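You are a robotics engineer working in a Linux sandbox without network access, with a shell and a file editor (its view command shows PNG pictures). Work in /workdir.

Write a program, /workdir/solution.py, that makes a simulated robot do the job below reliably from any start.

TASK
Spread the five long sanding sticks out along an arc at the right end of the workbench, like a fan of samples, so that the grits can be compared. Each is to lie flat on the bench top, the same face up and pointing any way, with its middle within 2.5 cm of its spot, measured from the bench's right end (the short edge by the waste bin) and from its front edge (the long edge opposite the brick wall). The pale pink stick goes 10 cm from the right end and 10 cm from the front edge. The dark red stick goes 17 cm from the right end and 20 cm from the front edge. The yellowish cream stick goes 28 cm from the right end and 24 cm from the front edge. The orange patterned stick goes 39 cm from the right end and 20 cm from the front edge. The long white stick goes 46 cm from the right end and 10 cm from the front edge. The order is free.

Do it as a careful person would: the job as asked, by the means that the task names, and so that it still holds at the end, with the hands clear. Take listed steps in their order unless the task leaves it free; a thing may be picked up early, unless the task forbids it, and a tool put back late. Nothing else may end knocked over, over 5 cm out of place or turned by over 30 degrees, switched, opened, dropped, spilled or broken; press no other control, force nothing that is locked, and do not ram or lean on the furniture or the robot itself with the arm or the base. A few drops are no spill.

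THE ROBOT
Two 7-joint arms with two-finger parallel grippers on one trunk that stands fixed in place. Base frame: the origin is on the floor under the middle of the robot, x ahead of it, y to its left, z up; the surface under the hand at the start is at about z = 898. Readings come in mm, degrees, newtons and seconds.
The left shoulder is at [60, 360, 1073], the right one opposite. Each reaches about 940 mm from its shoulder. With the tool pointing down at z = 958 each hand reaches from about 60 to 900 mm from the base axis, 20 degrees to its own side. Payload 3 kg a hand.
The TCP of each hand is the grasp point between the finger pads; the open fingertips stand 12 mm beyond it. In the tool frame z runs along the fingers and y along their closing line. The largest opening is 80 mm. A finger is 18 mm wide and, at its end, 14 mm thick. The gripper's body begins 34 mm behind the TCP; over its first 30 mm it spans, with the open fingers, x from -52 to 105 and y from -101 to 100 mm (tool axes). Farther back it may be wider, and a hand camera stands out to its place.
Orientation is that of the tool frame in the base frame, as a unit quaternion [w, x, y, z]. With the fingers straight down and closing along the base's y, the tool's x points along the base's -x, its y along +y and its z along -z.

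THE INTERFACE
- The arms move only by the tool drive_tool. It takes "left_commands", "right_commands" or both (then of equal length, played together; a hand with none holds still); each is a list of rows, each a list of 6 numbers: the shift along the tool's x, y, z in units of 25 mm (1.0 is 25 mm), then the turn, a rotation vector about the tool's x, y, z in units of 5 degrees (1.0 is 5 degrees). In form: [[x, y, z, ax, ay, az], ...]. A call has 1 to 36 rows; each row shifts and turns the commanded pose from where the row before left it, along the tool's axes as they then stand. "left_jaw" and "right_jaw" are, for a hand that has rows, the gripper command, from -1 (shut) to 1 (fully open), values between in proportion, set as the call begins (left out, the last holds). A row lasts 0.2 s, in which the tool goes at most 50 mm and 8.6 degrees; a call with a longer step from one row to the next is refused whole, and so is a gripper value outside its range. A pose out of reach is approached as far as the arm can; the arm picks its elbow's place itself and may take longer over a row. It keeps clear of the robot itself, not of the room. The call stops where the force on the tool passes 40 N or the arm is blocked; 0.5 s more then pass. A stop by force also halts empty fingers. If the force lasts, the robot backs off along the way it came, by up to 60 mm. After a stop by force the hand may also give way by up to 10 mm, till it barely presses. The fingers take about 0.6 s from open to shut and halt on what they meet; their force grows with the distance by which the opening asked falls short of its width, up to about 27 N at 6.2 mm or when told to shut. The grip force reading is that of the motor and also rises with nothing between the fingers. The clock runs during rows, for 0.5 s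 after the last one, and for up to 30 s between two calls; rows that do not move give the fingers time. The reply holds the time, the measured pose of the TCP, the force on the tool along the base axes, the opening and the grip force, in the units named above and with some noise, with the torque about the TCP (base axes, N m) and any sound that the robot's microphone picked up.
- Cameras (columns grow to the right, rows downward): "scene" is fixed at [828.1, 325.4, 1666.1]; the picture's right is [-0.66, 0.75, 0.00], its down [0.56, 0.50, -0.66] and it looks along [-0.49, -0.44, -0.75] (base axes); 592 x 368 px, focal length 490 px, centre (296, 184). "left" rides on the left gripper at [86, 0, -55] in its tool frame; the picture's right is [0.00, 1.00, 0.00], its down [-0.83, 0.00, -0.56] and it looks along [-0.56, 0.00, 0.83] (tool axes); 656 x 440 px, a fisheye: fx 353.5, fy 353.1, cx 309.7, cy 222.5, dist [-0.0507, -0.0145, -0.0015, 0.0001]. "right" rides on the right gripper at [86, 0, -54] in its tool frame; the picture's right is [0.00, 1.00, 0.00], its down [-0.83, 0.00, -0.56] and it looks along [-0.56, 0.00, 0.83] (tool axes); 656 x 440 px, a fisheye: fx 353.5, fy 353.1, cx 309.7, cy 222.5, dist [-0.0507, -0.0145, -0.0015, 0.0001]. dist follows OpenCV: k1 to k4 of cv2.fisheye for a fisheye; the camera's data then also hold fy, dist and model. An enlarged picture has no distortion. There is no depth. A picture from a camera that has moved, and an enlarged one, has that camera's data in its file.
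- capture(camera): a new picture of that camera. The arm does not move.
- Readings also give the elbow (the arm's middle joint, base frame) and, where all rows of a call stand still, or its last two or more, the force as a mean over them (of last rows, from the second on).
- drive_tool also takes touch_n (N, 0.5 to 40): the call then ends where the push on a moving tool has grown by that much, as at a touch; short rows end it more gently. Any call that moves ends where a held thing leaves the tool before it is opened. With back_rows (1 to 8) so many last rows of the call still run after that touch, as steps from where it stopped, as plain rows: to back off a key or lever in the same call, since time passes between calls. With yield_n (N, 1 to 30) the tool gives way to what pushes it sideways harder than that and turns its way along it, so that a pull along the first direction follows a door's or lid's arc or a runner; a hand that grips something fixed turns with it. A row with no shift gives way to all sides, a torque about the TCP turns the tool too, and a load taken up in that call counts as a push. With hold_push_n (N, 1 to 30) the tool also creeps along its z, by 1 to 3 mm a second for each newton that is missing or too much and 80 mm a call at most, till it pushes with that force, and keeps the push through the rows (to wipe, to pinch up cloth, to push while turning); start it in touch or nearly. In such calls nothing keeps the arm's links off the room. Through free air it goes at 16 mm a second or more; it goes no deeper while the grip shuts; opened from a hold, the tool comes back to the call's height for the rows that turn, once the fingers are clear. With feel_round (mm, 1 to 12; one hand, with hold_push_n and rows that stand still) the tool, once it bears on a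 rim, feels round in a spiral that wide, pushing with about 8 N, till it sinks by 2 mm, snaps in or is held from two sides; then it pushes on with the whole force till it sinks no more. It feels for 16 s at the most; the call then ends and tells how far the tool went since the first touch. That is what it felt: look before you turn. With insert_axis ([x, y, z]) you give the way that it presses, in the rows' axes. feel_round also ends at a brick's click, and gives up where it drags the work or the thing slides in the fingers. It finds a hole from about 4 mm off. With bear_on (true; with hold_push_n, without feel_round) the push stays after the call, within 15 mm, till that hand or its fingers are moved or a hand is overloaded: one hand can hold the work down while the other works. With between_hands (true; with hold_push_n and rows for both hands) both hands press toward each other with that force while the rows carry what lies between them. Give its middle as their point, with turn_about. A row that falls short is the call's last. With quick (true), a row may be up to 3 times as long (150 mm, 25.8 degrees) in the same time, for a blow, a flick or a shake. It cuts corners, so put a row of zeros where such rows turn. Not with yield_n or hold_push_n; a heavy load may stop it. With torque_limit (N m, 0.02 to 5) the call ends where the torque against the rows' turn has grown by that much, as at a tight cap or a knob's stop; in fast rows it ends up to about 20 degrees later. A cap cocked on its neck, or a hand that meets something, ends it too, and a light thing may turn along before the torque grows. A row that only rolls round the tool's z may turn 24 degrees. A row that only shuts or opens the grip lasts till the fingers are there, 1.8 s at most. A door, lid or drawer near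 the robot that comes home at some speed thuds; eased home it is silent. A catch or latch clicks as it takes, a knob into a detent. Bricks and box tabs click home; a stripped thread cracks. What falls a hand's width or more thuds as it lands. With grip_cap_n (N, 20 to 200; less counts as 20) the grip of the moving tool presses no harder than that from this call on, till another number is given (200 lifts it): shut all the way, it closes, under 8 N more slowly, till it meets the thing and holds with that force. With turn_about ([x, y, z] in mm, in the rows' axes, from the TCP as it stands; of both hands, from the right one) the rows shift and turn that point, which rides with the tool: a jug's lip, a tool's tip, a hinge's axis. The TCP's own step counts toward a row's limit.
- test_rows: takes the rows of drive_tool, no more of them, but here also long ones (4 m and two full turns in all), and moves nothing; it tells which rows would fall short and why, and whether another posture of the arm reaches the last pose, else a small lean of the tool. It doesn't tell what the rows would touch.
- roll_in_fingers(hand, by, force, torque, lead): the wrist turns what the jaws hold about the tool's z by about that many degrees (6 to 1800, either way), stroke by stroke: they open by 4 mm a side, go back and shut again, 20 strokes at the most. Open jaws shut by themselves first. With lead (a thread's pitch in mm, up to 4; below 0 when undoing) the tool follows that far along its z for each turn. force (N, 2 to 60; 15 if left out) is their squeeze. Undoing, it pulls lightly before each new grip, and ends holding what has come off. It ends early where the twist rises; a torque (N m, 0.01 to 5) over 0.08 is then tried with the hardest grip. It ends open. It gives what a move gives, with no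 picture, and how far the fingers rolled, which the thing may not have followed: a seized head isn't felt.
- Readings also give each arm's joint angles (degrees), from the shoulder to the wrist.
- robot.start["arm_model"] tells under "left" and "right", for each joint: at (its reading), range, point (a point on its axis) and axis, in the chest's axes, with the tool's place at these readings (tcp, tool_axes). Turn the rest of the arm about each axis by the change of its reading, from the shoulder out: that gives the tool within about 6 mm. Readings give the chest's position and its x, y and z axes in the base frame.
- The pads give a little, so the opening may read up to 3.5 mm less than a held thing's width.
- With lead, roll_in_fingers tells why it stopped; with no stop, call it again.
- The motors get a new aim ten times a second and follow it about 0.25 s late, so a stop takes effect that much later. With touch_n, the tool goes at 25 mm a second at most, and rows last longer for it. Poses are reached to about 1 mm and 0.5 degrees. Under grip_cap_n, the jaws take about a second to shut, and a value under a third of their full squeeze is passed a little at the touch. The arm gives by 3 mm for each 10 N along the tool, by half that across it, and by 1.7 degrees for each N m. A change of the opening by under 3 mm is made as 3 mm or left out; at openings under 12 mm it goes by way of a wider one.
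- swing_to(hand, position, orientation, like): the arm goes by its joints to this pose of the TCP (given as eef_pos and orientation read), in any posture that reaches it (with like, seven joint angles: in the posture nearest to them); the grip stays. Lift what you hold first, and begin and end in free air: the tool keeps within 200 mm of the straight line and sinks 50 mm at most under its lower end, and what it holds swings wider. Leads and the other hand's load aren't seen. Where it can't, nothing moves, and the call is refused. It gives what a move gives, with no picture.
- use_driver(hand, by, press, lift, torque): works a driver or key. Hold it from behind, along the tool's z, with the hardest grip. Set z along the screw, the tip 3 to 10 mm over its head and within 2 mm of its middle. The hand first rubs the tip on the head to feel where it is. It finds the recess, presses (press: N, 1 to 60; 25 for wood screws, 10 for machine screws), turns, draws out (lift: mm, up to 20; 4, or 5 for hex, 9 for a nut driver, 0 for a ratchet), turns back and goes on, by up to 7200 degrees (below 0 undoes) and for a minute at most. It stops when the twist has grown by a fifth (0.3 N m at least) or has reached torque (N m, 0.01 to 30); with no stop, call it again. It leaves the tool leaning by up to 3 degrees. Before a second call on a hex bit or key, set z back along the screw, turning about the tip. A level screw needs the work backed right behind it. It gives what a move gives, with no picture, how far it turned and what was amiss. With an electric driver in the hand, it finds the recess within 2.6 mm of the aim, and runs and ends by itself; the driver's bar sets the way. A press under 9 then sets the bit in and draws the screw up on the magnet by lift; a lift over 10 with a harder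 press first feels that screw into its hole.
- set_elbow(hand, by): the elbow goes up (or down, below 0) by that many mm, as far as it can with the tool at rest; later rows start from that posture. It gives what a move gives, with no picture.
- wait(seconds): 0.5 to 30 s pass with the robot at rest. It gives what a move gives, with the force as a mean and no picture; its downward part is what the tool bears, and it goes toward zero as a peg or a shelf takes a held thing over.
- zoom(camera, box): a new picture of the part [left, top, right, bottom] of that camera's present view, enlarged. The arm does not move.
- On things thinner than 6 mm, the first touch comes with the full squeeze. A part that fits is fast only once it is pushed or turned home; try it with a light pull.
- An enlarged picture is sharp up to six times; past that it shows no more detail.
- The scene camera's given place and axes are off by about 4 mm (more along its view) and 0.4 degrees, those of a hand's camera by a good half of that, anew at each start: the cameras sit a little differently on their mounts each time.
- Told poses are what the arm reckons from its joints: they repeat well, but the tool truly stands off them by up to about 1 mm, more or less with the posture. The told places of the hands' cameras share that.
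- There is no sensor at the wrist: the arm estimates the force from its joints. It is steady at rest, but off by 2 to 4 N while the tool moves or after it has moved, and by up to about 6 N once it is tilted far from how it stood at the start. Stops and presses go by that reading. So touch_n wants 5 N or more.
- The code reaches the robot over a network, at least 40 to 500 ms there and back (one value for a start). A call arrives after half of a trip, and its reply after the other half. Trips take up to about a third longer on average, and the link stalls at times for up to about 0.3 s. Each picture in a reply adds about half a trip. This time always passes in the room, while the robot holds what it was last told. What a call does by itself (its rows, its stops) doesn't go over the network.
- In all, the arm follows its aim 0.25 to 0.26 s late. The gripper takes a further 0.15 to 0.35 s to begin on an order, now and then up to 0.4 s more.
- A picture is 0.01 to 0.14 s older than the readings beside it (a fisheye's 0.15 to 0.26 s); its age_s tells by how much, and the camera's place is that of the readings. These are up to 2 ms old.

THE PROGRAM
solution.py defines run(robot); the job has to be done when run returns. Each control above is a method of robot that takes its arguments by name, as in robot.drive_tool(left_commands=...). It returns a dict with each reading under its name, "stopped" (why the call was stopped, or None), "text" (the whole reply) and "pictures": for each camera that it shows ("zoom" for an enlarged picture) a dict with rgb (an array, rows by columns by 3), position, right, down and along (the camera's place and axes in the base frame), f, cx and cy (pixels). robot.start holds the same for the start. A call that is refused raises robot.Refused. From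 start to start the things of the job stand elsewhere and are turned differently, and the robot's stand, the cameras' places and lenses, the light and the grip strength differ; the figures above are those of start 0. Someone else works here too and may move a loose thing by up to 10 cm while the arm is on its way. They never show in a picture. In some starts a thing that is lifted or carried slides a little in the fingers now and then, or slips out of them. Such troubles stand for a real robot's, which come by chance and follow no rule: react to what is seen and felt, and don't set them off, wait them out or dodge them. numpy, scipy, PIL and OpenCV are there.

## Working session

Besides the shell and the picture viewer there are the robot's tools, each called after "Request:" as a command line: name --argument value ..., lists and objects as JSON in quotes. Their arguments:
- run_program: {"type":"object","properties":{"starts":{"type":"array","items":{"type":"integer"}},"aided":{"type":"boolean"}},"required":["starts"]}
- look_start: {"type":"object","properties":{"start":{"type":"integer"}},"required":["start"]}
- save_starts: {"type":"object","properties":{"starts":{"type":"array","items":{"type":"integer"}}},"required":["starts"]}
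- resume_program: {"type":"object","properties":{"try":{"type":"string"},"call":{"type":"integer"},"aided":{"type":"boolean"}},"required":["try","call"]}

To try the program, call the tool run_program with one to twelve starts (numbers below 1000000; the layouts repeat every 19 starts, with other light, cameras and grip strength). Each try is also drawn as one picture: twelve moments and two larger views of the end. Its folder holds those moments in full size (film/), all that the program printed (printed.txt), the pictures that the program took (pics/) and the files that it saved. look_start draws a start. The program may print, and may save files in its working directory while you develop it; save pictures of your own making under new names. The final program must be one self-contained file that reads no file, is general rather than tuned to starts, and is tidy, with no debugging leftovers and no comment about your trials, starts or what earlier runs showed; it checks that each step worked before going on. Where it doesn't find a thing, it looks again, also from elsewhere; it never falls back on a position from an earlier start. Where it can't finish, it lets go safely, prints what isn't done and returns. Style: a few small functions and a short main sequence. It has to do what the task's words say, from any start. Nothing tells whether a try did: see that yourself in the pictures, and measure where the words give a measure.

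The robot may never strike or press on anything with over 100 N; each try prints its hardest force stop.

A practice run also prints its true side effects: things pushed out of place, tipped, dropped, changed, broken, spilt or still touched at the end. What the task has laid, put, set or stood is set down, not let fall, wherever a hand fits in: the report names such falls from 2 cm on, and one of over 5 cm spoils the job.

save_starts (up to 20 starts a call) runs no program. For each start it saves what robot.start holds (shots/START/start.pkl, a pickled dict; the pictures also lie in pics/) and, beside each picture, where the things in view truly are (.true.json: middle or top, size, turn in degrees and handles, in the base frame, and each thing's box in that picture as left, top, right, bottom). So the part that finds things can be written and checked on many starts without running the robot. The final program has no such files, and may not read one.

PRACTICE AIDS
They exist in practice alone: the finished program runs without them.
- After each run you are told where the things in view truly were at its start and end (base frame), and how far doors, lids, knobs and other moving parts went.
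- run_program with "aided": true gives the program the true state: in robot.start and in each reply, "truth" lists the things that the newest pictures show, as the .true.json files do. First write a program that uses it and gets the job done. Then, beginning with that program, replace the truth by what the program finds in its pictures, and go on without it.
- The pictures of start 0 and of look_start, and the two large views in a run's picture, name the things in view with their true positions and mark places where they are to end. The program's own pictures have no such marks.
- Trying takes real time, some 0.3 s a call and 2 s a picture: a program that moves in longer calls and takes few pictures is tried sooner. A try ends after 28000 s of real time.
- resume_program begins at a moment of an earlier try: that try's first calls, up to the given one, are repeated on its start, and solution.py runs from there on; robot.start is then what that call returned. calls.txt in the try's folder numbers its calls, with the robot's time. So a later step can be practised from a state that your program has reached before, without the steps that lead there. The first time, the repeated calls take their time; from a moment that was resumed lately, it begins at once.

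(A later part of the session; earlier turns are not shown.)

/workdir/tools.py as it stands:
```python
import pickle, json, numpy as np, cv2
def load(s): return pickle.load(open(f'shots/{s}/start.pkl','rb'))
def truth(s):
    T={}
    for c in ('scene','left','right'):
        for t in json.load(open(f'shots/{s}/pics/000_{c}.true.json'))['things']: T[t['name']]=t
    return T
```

Request:
run_program --starts '[0]' --aided true

```text
start 0: the program ran to its end; ended at 19 s after 16 calls; force stops 0; side effects: none; picture: runs/002_start0/film.png
truly, at the start (base frame, mm): pink sanding stick middle [243.0, -144.0, 899.0], turned -90.0 degrees; workbench middle [682.0, 850.0, 449.0], turned -90.0 degrees; red sanding stick middle [647.0, -280.0, 899.0], turned -90.0 degrees; cream sanding stick middle [587.0, -286.0, 899.0], turned -90.0 degrees; patterned sanding stick middle [660.0, -88.0, 899.0], turned -90.0 degrees; white sanding stick middle [590.0, -88.0, 899.0], turned -90.0 degrees; black pigment tub middle [534.0, 211.0, 922.0], turned -90.0 degrees; copper parts bag middle [612.0, 165.0, 904.0]; grey parts bag middle [631.0, 245.0, 904.0]; model holder stand middle [560.0, 358.0, 930.0], turned -90.0 degrees
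truly, at the end (base frame, mm): pink sanding stick middle [243.0, -144.0, 899.0], turned -90.0 degrees; workbench middle [682.0, 850.0, 449.0], turned -90.0 degrees; red sanding stick middle [647.0, -280.0, 899.0], turned -90.0 degrees; cream sanding stick middle [587.0, -286.0, 899.0], turned -90.0 degrees; patterned sanding stick middle [660.0, -88.0, 899.0], turned -90.0 degrees; white sanding stick middle [590.0, -88.0, 899.0], turned -90.0 degrees; model holder stand middle [560.0, 358.0, 930.0], turned -90.0 degrees; copper parts bag middle [612.0, 165.0, 904.0]; hand drill grip middle [597.0, 359.0, 914.0], turned -86.0 degrees; black paint jar cap middle [662.0, 423.0, 939.0], turned -165.0 degrees; computer mouse middle [611.0, 513.0, 918.0], turned -78.0 degrees; black pigment tub middle [534.0, 211.0, 922.0], turned -90.0 degrees; black paint jar middle [662.0, 423.0, 922.0], turned -165.0 degrees; red glue tube cap middle [647.0, 342.0, 909.0], turned -73.0 degrees; amber lens bag middle [639.0, 286.0, 918.0]; smoke paint jar cap middle [701.0, 402.0, 936.0], turned -165.0 degrees
': 'white sanding stick', 'centre': [590.0, -88.0, 899.0], 'size': [178.0, 19.0, 3.0], 'yaw': -90.0, 'tilt': 0, 'foot_top_z': [897.0, 900.0]}, {'name': 'model holder stand', 'centre': [560.0, 358.0, 930.0], 'size': [126.0, 153.0, 65.0], 'yaw': -90.0, 'tilt': 0, 'foot_top_z': [897.0, 963.0]}, {'name': 'hand drill grip', 'centre': [597.0, 359.0, 914.0], 'size': [82.0, 35.0, 35.0], 'yaw': -86.0, 'tilt': 2, 'foot_top_z': [896.0, 933.0]}, {'name': 'black paint jar cap', 'centre': [662.0, 423.0, 939.0], 'size': [31.0, 31.0, 19.0], 'yaw': -165.0, 'tilt': 0, 'foot_top_z': [929.0, 948.0]}, {'name': 'computer mouse', 'centre': [611.0, 513.0, 918.0], 'size': [68.0, 120.0, 36.0], 'yaw': -78.0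, 'tilt': 0, 'foot_top_z': [900.0, 936.0]}, {'name': 'black pigment tub', 'centre': [534.0, 211.0, 922.0], 'size': [60.0, 60.0, 50.0], 'yaw': -90.0, 'tilt': 0, 'foot_top_z': [897.0, 947.0]}, {'name': 'copper parts bag', 'centre': [612.0, 165.0, 904.0], 'corners': [[685.0, 194.0, 911.0], [581.0, 236.0, 914.0], [539.0, 136.0, 904.0], [644.0, 93.0, 903.0]], 'top_z': 914.0}, {'name': 'black paint jar', 'centre': [662.0, 423.0, 922.0], 'size': [34.0, 34.0, 45.0], 'yaw': -165.0, 'tilt': 0, 'foot_top_z': [900.0, 945.0]}, {'name': 'red glue tube cap', 'centre': [647.0, 342.0, 909.0], 'size': [11.0, 11.0, 20.0], 'yaw': -73.0, 'tilt': 90, 'foot_top_z': [904.0, 914.0]}, {'name': 'amber lens bag', 'centre': [639.0, 286.0, 918.0], 'corners': [[688.0, 268.0, 942.0], [646.0, 341.0, 931.0], [586.0, 303.0, 907.0], [628.0, 230.0, 916.0]], 'top_z': 942.0}, {'name': 'smoke paint jar cap', 'centre': [701.0, 402.0, 936.0], 'size': [31.0, 31.0, 19.0], 'yaw': -165.0, 'tilt': 0, 'foot_top_z': [927.0, 946.0]}]}
t: 19.1 | left_eef_pos: [449.3, 399.4, 1200.6] | left_orientation: [0.0, 0.0, 1.0, 0.0] | left_force: [1.2, 1.2, 1.1] | left_wrist_torque: [-0.19, 0.17, -0.16] | left_opening: 80.0 | left_gripper_force: 0.0 | left_joint angles: [27.2, -34.4, -25.2, 129.2, -14.0, 82.8, 7.8] | left_elbow: [-27.9, 445.0, 1375.9] | right_eef_pos: [619.8, -150.2, 960.3] | right_orientation: [0.001, 0.706, 0.708, -0.001] | right_force: [0.0, 1.1, 0.4] | right_wrist_torque: [-0.03, 0.1, -0.02] | right_opening: 39.9 | right_gripper_force: 0.0 | right_joint angles: [18.1, 15.8, 2.6, 114.9, -1.2, 49.5, 111.3] | right_elbow: [215.9, -305.0, 1355.0] | right joints allow a turn about the tool's z of: [10.0, -350.0] | chest position: [-0.1, -0.1, 1073.1] | chest axes: [[1.0, 0.0, 0.0002], [0.0, 1.0, 0.0], [-0.0002, 0.0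, 1.0]] []
```

```bash
cd /workdir/runs/002_start0; ls -R . | head -60; sed 's/.truth.: .*//' printed.txt | cut -c1-900; cat calls.txt | cut -c1-200
```

```text
.:
calls.txt
film
film.png
pics
printed.txt
shots.pkl
solution.py

./film:
00_0s.png
01_0s.png
02_5s.png
03_5s.png
04_5s.png
05_11s.png
06_11s.png
07_17s.png
08_17s.png
09_17s.png
10_19s.png
11_19s.png

./pics:
000_left.json
000_left.png
000_right.json
000_right.png
000_scene.json
000_scene.png
006_right.json
006_right.png
007_zoom.json
007_zoom.png
TEST {'stopped': None, 'text': 'every row is in reach', 'every row is in reach': '', 
t: 3.2 | left_eef_pos: [449.7, 399.2, 1200.8] | left_orientation: [0.0, 0.001, 1.0, -0.001] | left_force: [0.2, 1.7, 0.4] | left_wrist_torque: [-0.13, 0.02, -0.12] | left_opening: 80.0 | left_gripper_force: 0.0 | left_joint angles: [27.3, -34.3, -25.3, 129.0, -13.9, 82.9, 7.7] | left_elbow: [-27.1, 445.1, 1376.0] | right_eef_pos: [478.7, -337.5, 1099.8] | right_orientation: [0.0, 0.0, 1.0, 0.0] | right_force: [0.4, 0.1, -0.6] | right_wrist_torque: [0.1, 0.23, 0.0] | right_opening: 80.0 | right_gripper_force: 0.1 | right_joint angles: [1.5, -23.7, 1.4, 138.9, 0.6, 64.8, 2.6] | right_elbow: [8.9, -359.0, 1395.9] | left joints allow a turn about the tool's z of: [270.0, -130.0] | chest position: [-0.0, -0.3, 1073.1] | chest axes: [[1.0, 0.0, 0.0001], [0.0, 1.0, 0.0002], [-0.0001, -0.0002, 1.0]] []
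TEST {'stopped': None, 'text': 'every row is in reach', 'every row is in reach': '', 
t: 5.5 | left_eef_pos: [449.6, 399.1, 1200.5] | left_orientation: [0.0, 0.0, 1.0, 0.0] | left_force: [0.2, 1.1, 0.9] | left_wrist_torque: [-0.04, -0.01, -0.06] | left_opening: 80.0 | left_gripper_force: 0.1 | left_joint angles: [27.2, -34.4, -25.2, 129.2, -14.0, 82.7, 7.8] | left_elbow: [-27.9, 445.0, 1375.9] | right_eef_pos: [480.1, -200.5, 1229.8] | right_orientation: [-0.216, 0.0, 0.976, -0.001] | right_force: [-0.1, 0.1, -0.2] | right_wrist_torque: [0.26, 0.1, 0.19] | right_opening: 80.0 | right_gripper_force: 0.0 | right_joint angles: [7.4, -3.5, 9.4, 96.8, 7.9, 110.5, 17.8] | right_elbow: [120.2, -338.9, 1393.0] | right joints allow a turn about the tool's z of: [100.0, -220.0] | chest position: [0.2, -0.3, 1073.1] | chest axes: [[1.0, 0.0, -0.0001], [0.0, 1.0, 0.0002], [0.0001, -0.0002, 1.0]] []
taken ['right']
1.69 times; it has an f, cx and cy of its own ['zoom']
{'position': array([ 425.7, -201. , 1317.3]), 'right': array([-6.e-04,  1.e+00,  1.e-04]), 'down': array([9.874e-01, 6.000e-04, 1.581e-01]), 'along': array([ 1.581e-01,  2.000e-04, -9.874e-01]), 'f': 595.9, 'cx': 284.2, 'cy': 333.3, 'age_s': 0.237} (656, 656, 3)
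TEST {'stopped': None, 'text': 'every row is in reach', 'every row is in reach': '', 
t: 8.2 | left_eef_pos: [449.5, 399.2, 1200.5] | left_orientation: [0.0, 0.0, 1.0, 0.0] | left_force: [0.7, 1.8, 0.4] | left_wrist_torque: [-0.13, 0.03, -0.16] | left_opening: 80.0 | left_gripper_force: 0.1 | left_joint angles: [27.3, -34.4, -25.2, 129.2, -14.0, 82.8, 7.8] | left_elbow: [-27.9, 445.0, 1375.9] | right_eef_pos: [379.5, -199.0, 1200.3] | right_orientation: [-0.293, 0.001, 0.956, 0.0] | right_force: [0.1, 1.0, 0.2] | right_wrist_torque: [0.25, -0.07, 0.15] | right_opening: 80.0 | right_gripper_force: 0.0 | right_joint angles: [8.3, -15.3, 9.7, 114.5, 13.1, 113.1, 18.6] | right_elbow: [53.0, -346.9, 1399.0] | right joints allow a turn about the tool's z of: [100.0, -230.0] | chest position: [0.1, -0.1, 1073.1] | chest axes: [[1.0, -0.0001, 0.0], [0.0001, 1.0, 0.0], [0.0, 0.0, 1.0]] []
TEST {'stopped': None, 'text': 'every row is in reach', 'every row is in reach': '', 
t: 11.3 | left_eef_pos: [449.3, 399.5, 1200.5] | left_orientation: [0.0, 0.0, 1.0, 0.0] | left_force: [0.6, -0.1, 1.0] | left_wrist_torque: [-0.05, 0.0, -0.17] | left_opening: 80.0 | left_gripper_force: 0.1 | left_joint angles: [27.2, -34.4, -25.2, 129.2, -14.0, 82.8, 7.8] | left_elbow: [-27.9, 445.0, 1375.9] | right_eef_pos: [619.0, -150.8, 1199.5] | right_orientation: [-0.291, 0.001, 0.957, 0.0] | right_force: [-0.1, -0.2, -1.8] | right_wrist_torque: [0.2, 0.17, 0.19] | right_opening: 80.0 | right_gripper_force: 0.0 | right_joint angles: [12.2, 44.4, 10.6, 31.7, 6.7, 135.8, 25.5] | right_elbow: [330.0, -286.1, 1242.0] | right joints allow a turn about the tool's z of: [0.0, -30.0] | chest position: [-0.0, -0.2, 1073.1] | chest axes: [[1.0, 0.0, 0.0001], [0.0, 1.0, 0.0001], [-0.0001, -0.0001, 1.0]] []
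TEST {'stopped': None, 'text': 'every row is in reach', 'every row is in reach': '', 
t: 13.7 | left_eef_pos: [449.5, 399.4, 1200.5] | left_orientation: [0.0, 0.0, 1.0, 0.0] | left_force: [0.2, 1.0, 1.0] | left_wrist_torque: [-0.14, 0.04, -0.14] | left_opening: 80.0 | left_gripper_force: 0.1 | left_joint angles: [27.2, -34.4, -25.2, 129.2, -14.0, 82.8, 7.8] | left_elbow: [-27.9, 445.0, 1375.9] | right_eef_pos: [620.9, -149.2, 1051.7] | right_orientation: [-0.002, 0.0, 1.0, 0.002] | right_force: [-0.1, -0.1, 0.5] | right_wrist_torque: [0.14, 0.11, -0.08] | right_opening: 80.0 | right_gripper_force: 0.0 | right_joint angles: [12.1, 10.0, 8.9, 108.7, -1.5, 61.7, 21.7] | right_elbow: [188.9, -319.0, 1369.9] | right joints allow a turn about the tool's z of: [100.0, -230.0] | chest position: [-0.0, -0.1, 1073.1] | chest axes: [[1.0, -0.0001, 0.0], [0.0001, 1.0, 0.0], [0.0, 0.0, 1.0]] []
TEST {'stopped': None, 'text': 'every row is in reach', 'every row is in reach': '', 
t: 17.4 | left_eef_pos: [449.6, 399.4, 1200.4] | left_orientation: [0.0, 0.0, 1.0, 0.0] | left_force: [0.7, 0.7, 1.1] | left_wrist_torque: [-0.12, 0.1, -0.16] | left_opening: 80.0 | left_gripper_force: 0.1 | left_joint angles: [27.2, -34.4, -25.2, 129.2, -14.0, 82.8, 7.8] | left_elbow: [-27.9, 445.0, 1375.9] | right_eef_pos: [620.2, -149.7, 1049.8] | right_orientation: [0.001, 0.708, 0.707, 0.002] | right_force: [-0.1, 0.2, 0.0] | right_wrist_torque: [0.15, 0.18, 0.07] | right_opening: 80.0 | right_gripper_force: 0.0 | right_joint angles: [18.0, 9.5, 2.8, 109.6, -0.5, 60.7, 111.1] | right_elbow: [186.0, -315.0, 1370.9] | right joints allow a turn about the tool's z of: [10.0, -320.0] | chest position: [0.2, -0.1, 1073.1] | chest axes: [[1.0, 0.0, -0.0001], [0.0, 1.0, 0.0], [0.0001, 0.0, 1.0]] []
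TEST {'stopped': None, 'text': 'every row is in reach', 'every row is in reach': '', 
t: 19.1 | left_eef_pos: [449.3, 399.4, 1200.6] | left_orientation: [0.0, 0.0, 1.0, 0.0] | left_force: [1.2, 1.2, 1.1] | left_wrist_torque: [-0.19, 0.17, -0.16] | left_opening: 80.0 | left_gripper_force: 0.0 | left_joint angles: [27.2, -34.4, -25.2, 129.2, -14.0, 82.8, 7.8] | left_elbow: [-27.9, 445.0, 1375.9] | right_eef_pos: [619.8, -150.2, 960.3] | right_orientation: [0.001, 0.706, 0.708, -0.001] | right_force: [0.0, 1.1, 0.4] | right_wrist_torque: [-0.03, 0.1, -0.02] | right_opening: 39.9 | right_gripper_force: 0.0 | right_joint angles: [18.1, 15.8, 2.6, 114.9, -1.2, 49.5, 111.3] | right_elbow: [215.9, -305.0, 1355.0] | right joints allow a turn about the tool's z of: [10.0, -350.0] | chest position: [-0.1, -0.1, 1073.1] | chest axes: [[1.0, 0.0, 0.0002], [0.0, 1.0, 0.0], [-0.0002, 0.0, 1.0]] []
1 0.2 s test_rows
2 3.2 s drive_tool
3 3.5 s test_rows
4 5.5 s drive_tool
5 5.8 s capture
6 6.2 s zoom
7 6.7 s test_rows
8 8.2 s drive_tool
9 8.5 s test_rows
10 11.3 s drive_tool
11 11.6 s test_rows
12 13.7 s drive_tool
13 14.0 s test_rows
14 17.4 s drive_tool
15 17.7 s test_rows
16 19.1 s drive_tool
```

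View /workdir/runs/002_start0/film.png

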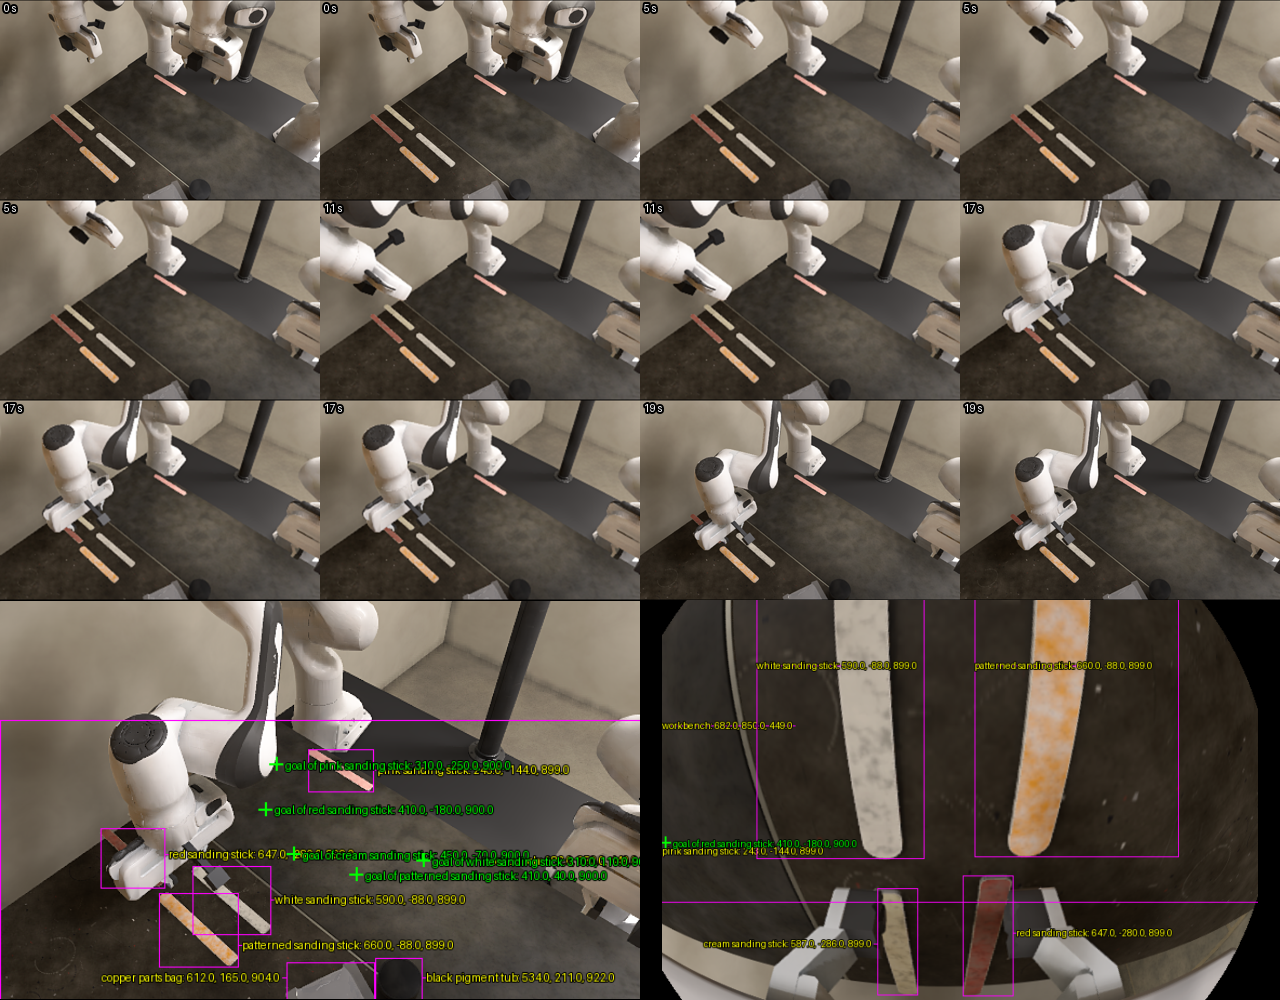

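View /workdir/runs/002_start0/pics/006_right.png

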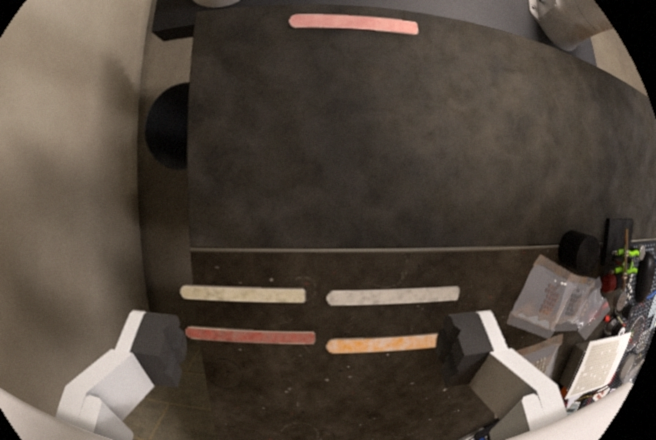

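View /workdir/runs/002_start0/pics/007_zoom.png

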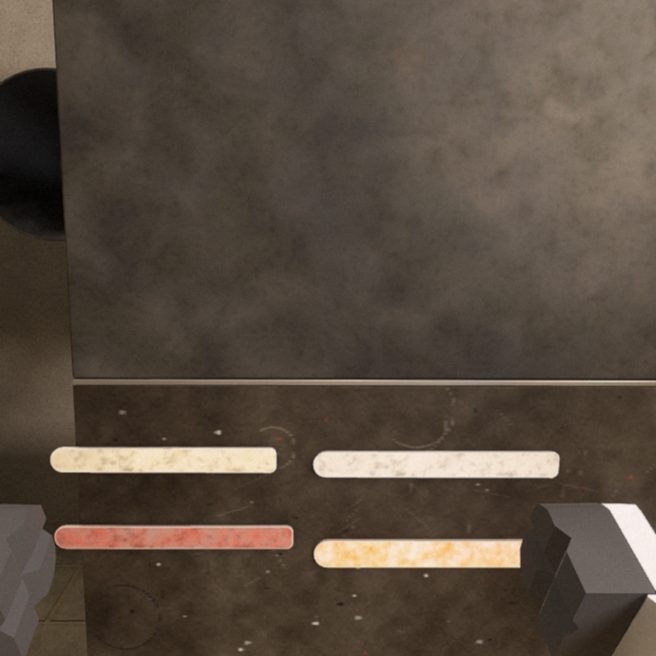

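```bash
cd /workdir; python3 -c "
from tools import *
for cam in ('left','right'):
    ims=[cv2.resize(load(s)['pictures'][cam]['rgb'],(492,330),interpolation=cv2.INTER_AREA) for s in range(16)]
    cv2.imwrite(f'pics/{cam}_all.png',np.vstack([np.hstack(ims[i*4:i*4+4]) for i in range(4)])[...,::-1])
for s in range(19):
    p=load(s)['pictures']; print(s,[(c,p[c]['f'],p[c]['cx'],p[c]['cy'],p[c].get('dist'),p[c]['rgb'].shape) for c in ('left','right')], p['scene']['f'])
"
```

```text
0 [('left', 353.5, 309.7, 222.5, array([-0.0507, -0.0145, -0.0015,  0.0001]), (440, 656, 3)), ('right', 353.5, 309.7, 222.5, array([-0.0507, -0.0145, -0.0015,  0.0001]), (440, 656, 3))] 490.2
1 [('left', 353.5, 309.7, 222.5, array([-0.0507, -0.0145, -0.0015,  0.0001]), (440, 656, 3)), ('right', 353.5, 309.7, 222.5, array([-0.0507, -0.0145, -0.0015,  0.0001]), (440, 656, 3))] 366.7
2 [('left', 353.5, 309.7, 222.5, array([-0.0507, -0.0145, -0.0015,  0.0001]), (440, 656, 3)), ('right', 353.5, 309.7, 222.5, array([-0.0507, -0.0145, -0.0015,  0.0001]), (440, 656, 3))] 330.5
3 [('left', 353.5, 309.7, 222.5, array([-0.0507, -0.0145, -0.0015,  0.0001]), (440, 656, 3)), ('right', 353.5, 309.7, 222.5, array([-0.0507, -0.0145, -0.0015,  0.0001]), (440, 656, 3))] 355.5
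4 [('left', 353.5, 309.7, 222.5, array([-0.0507, -0.0145, -0.0015,  0.0001]), (440, 656, 3)), ('right', 353.5, 309.7, 222.5, array([-0.0507, -0.0145, -0.0015,  0.0001]), (440, 656, 3))] 421.2
5 [('left', 353.5, 309.7, 222.5, array([-0.0507, -0.0145, -0.0015,  0.0001]), (440, 656, 3)), ('right', 353.5, 309.7, 222.5, array([-0.0507, -0.0145, -0.0015,  0.0001]), (440, 656, 3))] 439.7
6 [('left', 353.5, 309.7, 222.5, array([-0.0507, -0.0145, -0.0015,  0.0001]), (440, 656, 3)), ('right', 353.5, 309.7, 222.5, array([-0.0507, -0.0145, -0.0015,  0.0001]), (440, 656, 3))] 454.0
7 [('left', 353.5, 309.7, 222.5, array([-0.0507, -0.0145, -0.0015,  0.0001]), (440, 656, 3)), ('right', 353.5, 309.7, 222.5, array([-0.0507, -0.0145, -0.0015,  0.0001]), (440, 656, 3))] 505.5
8 [('left', 353.5, 309.7, 222.5, array([-0.0507, -0.0145, -0.0015,  0.0001]), (440, 656, 3)), ('right', 353.5, 309.7, 222.5, array([-0.0507, -0.0145, -0.0015,  0.0001]), (440, 656, 3))] 354.6
9 [('left', 353.5, 309.7, 222.5, array([-0.0507, -0.0145, -0.0015,  0.0001]), (440, 656, 3)), ('right', 353.5, 309.7, 222.5, array([-0.0507, -0.0145, -0.0015,  0.0001]), (440, 656, 3))] 492.4
10 [('left', 353.5, 309.7, 222.5, array([-0.0507, -0.0145, -0.0015,  0.0001]), (440, 656, 3)), ('right', 353.5, 309.7, 222.5, array([-0.0507, -0.0145, -0.0015,  0.0001]), (440, 656, 3))] 487.0
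11 [('left', 353.5, 309.7, 222.5, array([-0.0507, -0.0145, -0.0015,  0.0001]), (440, 656, 3)), ('right', 353.5, 309.7, 222.5, array([-0.0507, -0.0145, -0.0015,  0.0001]), (440, 656, 3))] 330.7
12 [('left', 353.5, 309.7, 222.5, array([-0.0507, -0.0145, -0.0015,  0.0001]), (440, 656, 3)), ('right', 353.5, 309.7, 222.5, array([-0.0507, -0.0145, -0.0015,  0.0001]), (440, 656, 3))] 469.8
13 [('left', 353.5, 309.7, 222.5, array([-0.0507, -0.0145, -0.0015,  0.0001]), (440, 656, 3)), ('right', 353.5, 309.7, 222.5, array([-0.0507, -0.0145, -0.0015,  0.0001]), (440, 656, 3))] 505.5
14 [('left', 353.5, 309.7, 222.5, array([-0.0507, -0.0145, -0.0015,  0.0001]), (440, 656, 3)), ('right', 353.5, 309.7, 222.5, array([-0.0507, -0.0145, -0.0015,  0.0001]), (440, 656, 3))] 436.2
15 [('left', 353.5, 309.7, 222.5, array([-0.0507, -0.0145, -0.0015,  0.0001]), (440, 656, 3)), ('right', 353.5, 309.7, 222.5, array([-0.0507, -0.0145, -0.0015,  0.0001]), (440, 656, 3))] 447.8
16 [('left', 353.5, 309.7, 222.5, array([-0.0507, -0.0145, -0.0015,  0.0001]), (440, 656, 3)), ('right', 353.5, 309.7, 222.5, array([-0.0507, -0.0145, -0.0015,  0.0001]), (440, 656, 3))] 372.9
17 [('left', 353.5, 309.7, 222.5, array([-0.0507, -0.0145, -0.0015,  0.0001]), (440, 656, 3)), ('right', 353.5, 309.7, 222.5, array([-0.0507, -0.0145, -0.0015,  0.0001]), (440, 656, 3))] 494.4
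18 [('left', 353.5, 309.7, 222.5, array([-0.0507, -0.0145, -0.0015,  0.0001]), (440, 656, 3)), ('right', 353.5, 309.7, 222.5, array([-0.0507, -0.0145, -0.0015,  0.0001]), (440, 656, 3))] 355.9
```

View /workdir/pics/right_all.png

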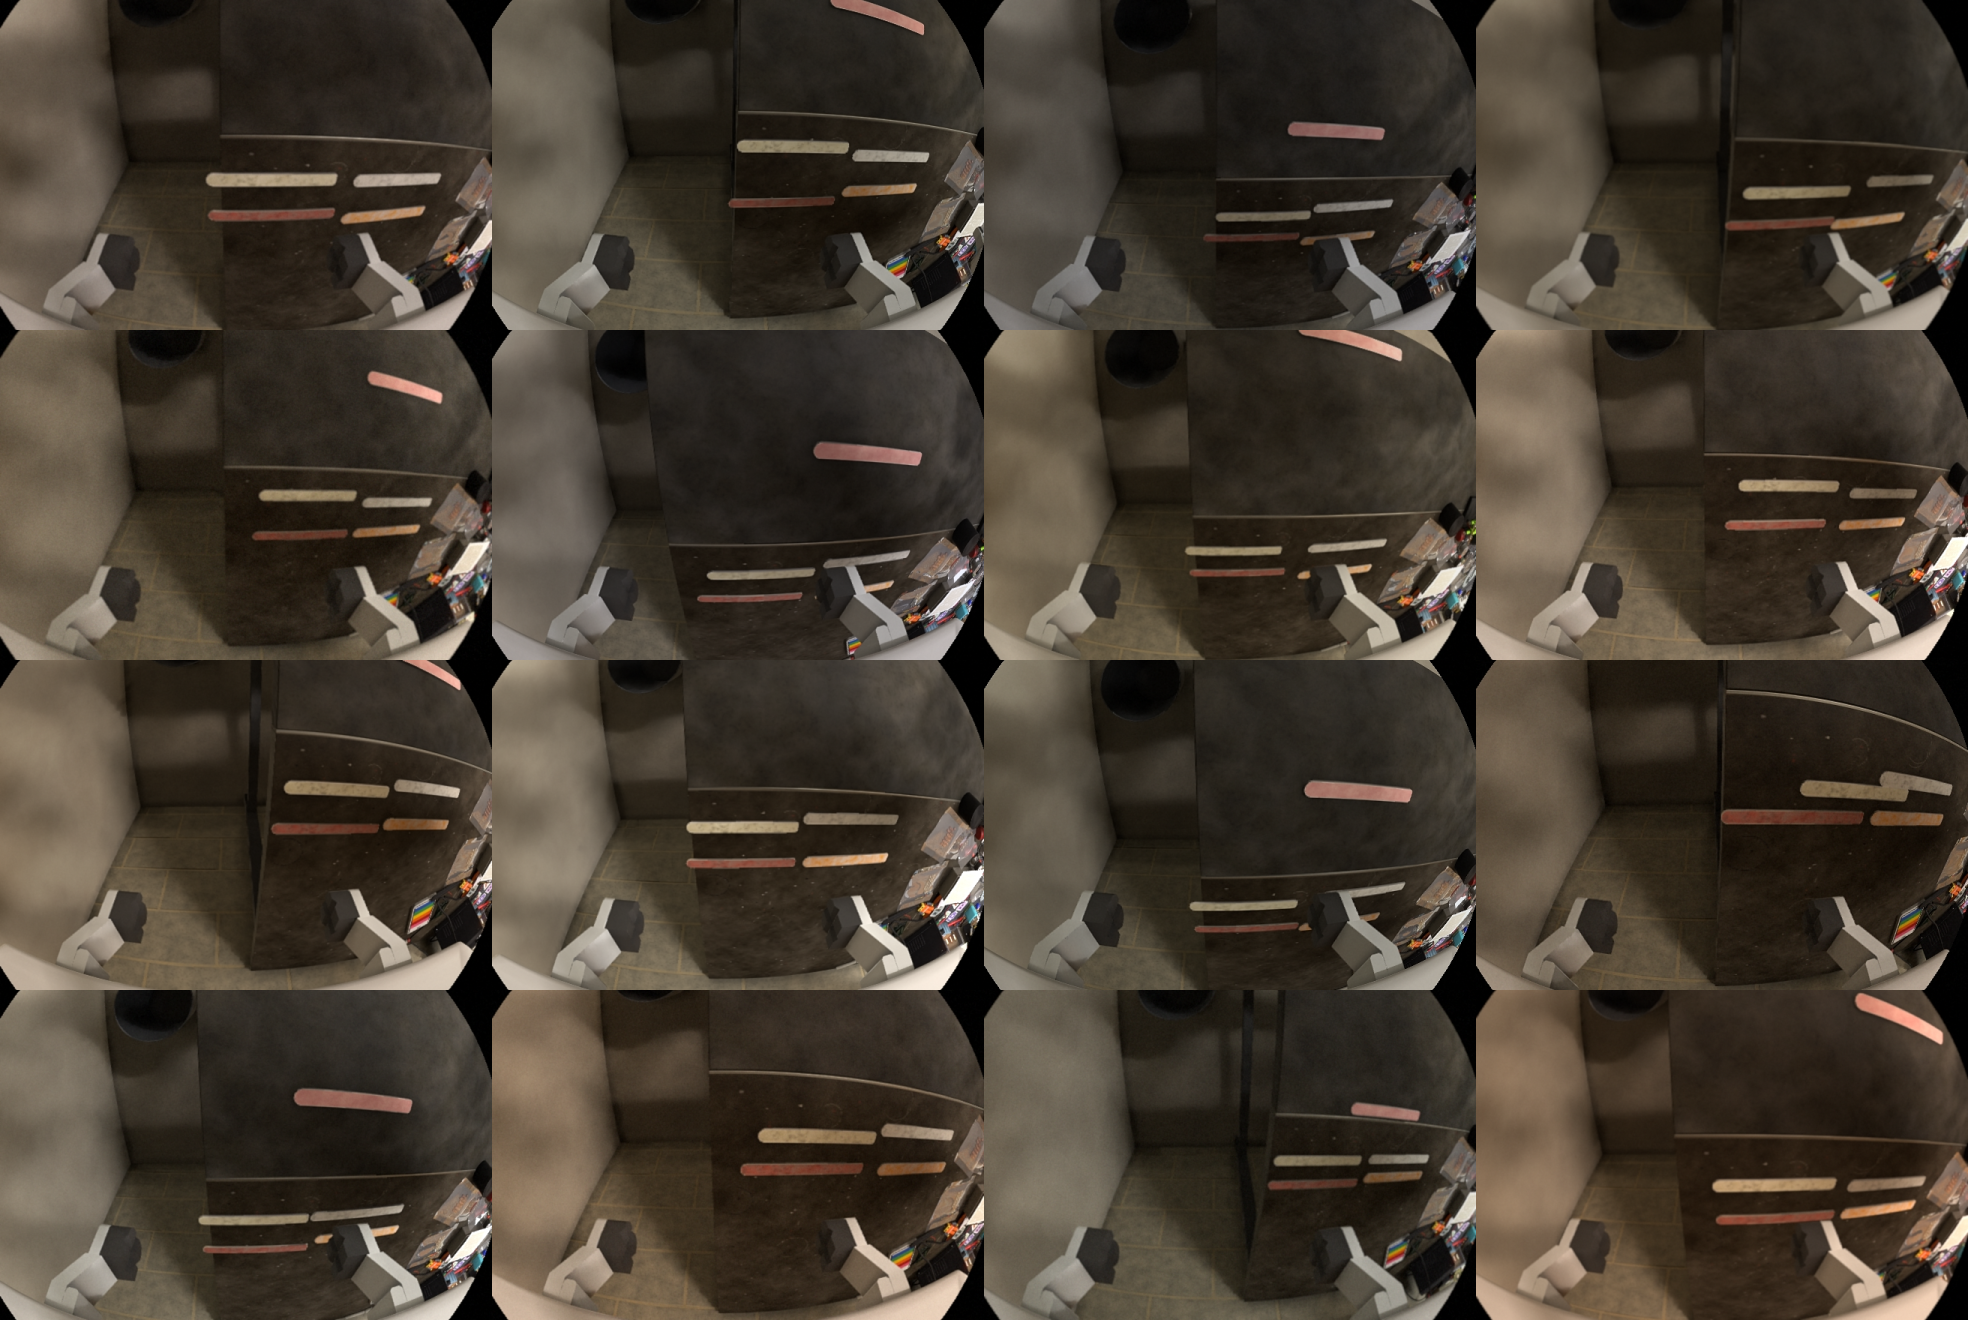

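```bash
cd /workdir; cat > solution.py <<'E'
import numpy as np, pickle
from scipy.spatial.transform import Rotation as Rot

def pose(r,h):
    w,x,y,z=r[h+'_orientation']
    return np.array(r[h+'_eef_pos'],float),Rot.from_quat([x,y,z,w])
def down(yaw,tilt=0):
    return Rot.from_euler('z',yaw,degrees=True)*Rot.from_euler('y',180+tilt,degrees=True)
def rows(p0,R0,p1,R1,step=35,turn=7):
    rv=(R0.inv()*R1).as_rotvec()
    n=int(max(1,np.ceil(np.linalg.norm(p1-p0)/step),np.ceil(np.degrees(np.linalg.norm(rv))/turn)))
    out=[];R=R0
    for i in range(n):
        out.append(list(R.inv().apply((p1-p0)/n)/25)+list(np.degrees(rv/n)/5))
        R=R*Rot.from_rotvec(rv/n)
    return [[float(v) for v in r] for r in out]
def run(robot):
    S={'r':robot.start}
    shots=[]
    def go(h,p,R,**k):
        rr=rows(*pose(S['r'],h),np.array(p,float),R)+[[0]*6]*2
        r=robot.drive_tool(**{h+'_commands':rr},**k); S['r']=r
        if r['stopped']: print(r['stopped'])
        return r
    go('left',[380,450,1200],down(0))
    for p in ([380,-190,1200],[450,-30,1150],[520,-150,1170],[600,-100,1130]):
        go('right',p,down(0,32))
        r=robot.capture(camera='right'); shots.append(r['pictures']['right'])
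    shots.append(robot.capture(camera='scene')['pictures']['scene'])
    pickle.dump(shots,open('shots.pkl','wb'))
E
```

```text
(no output)
```

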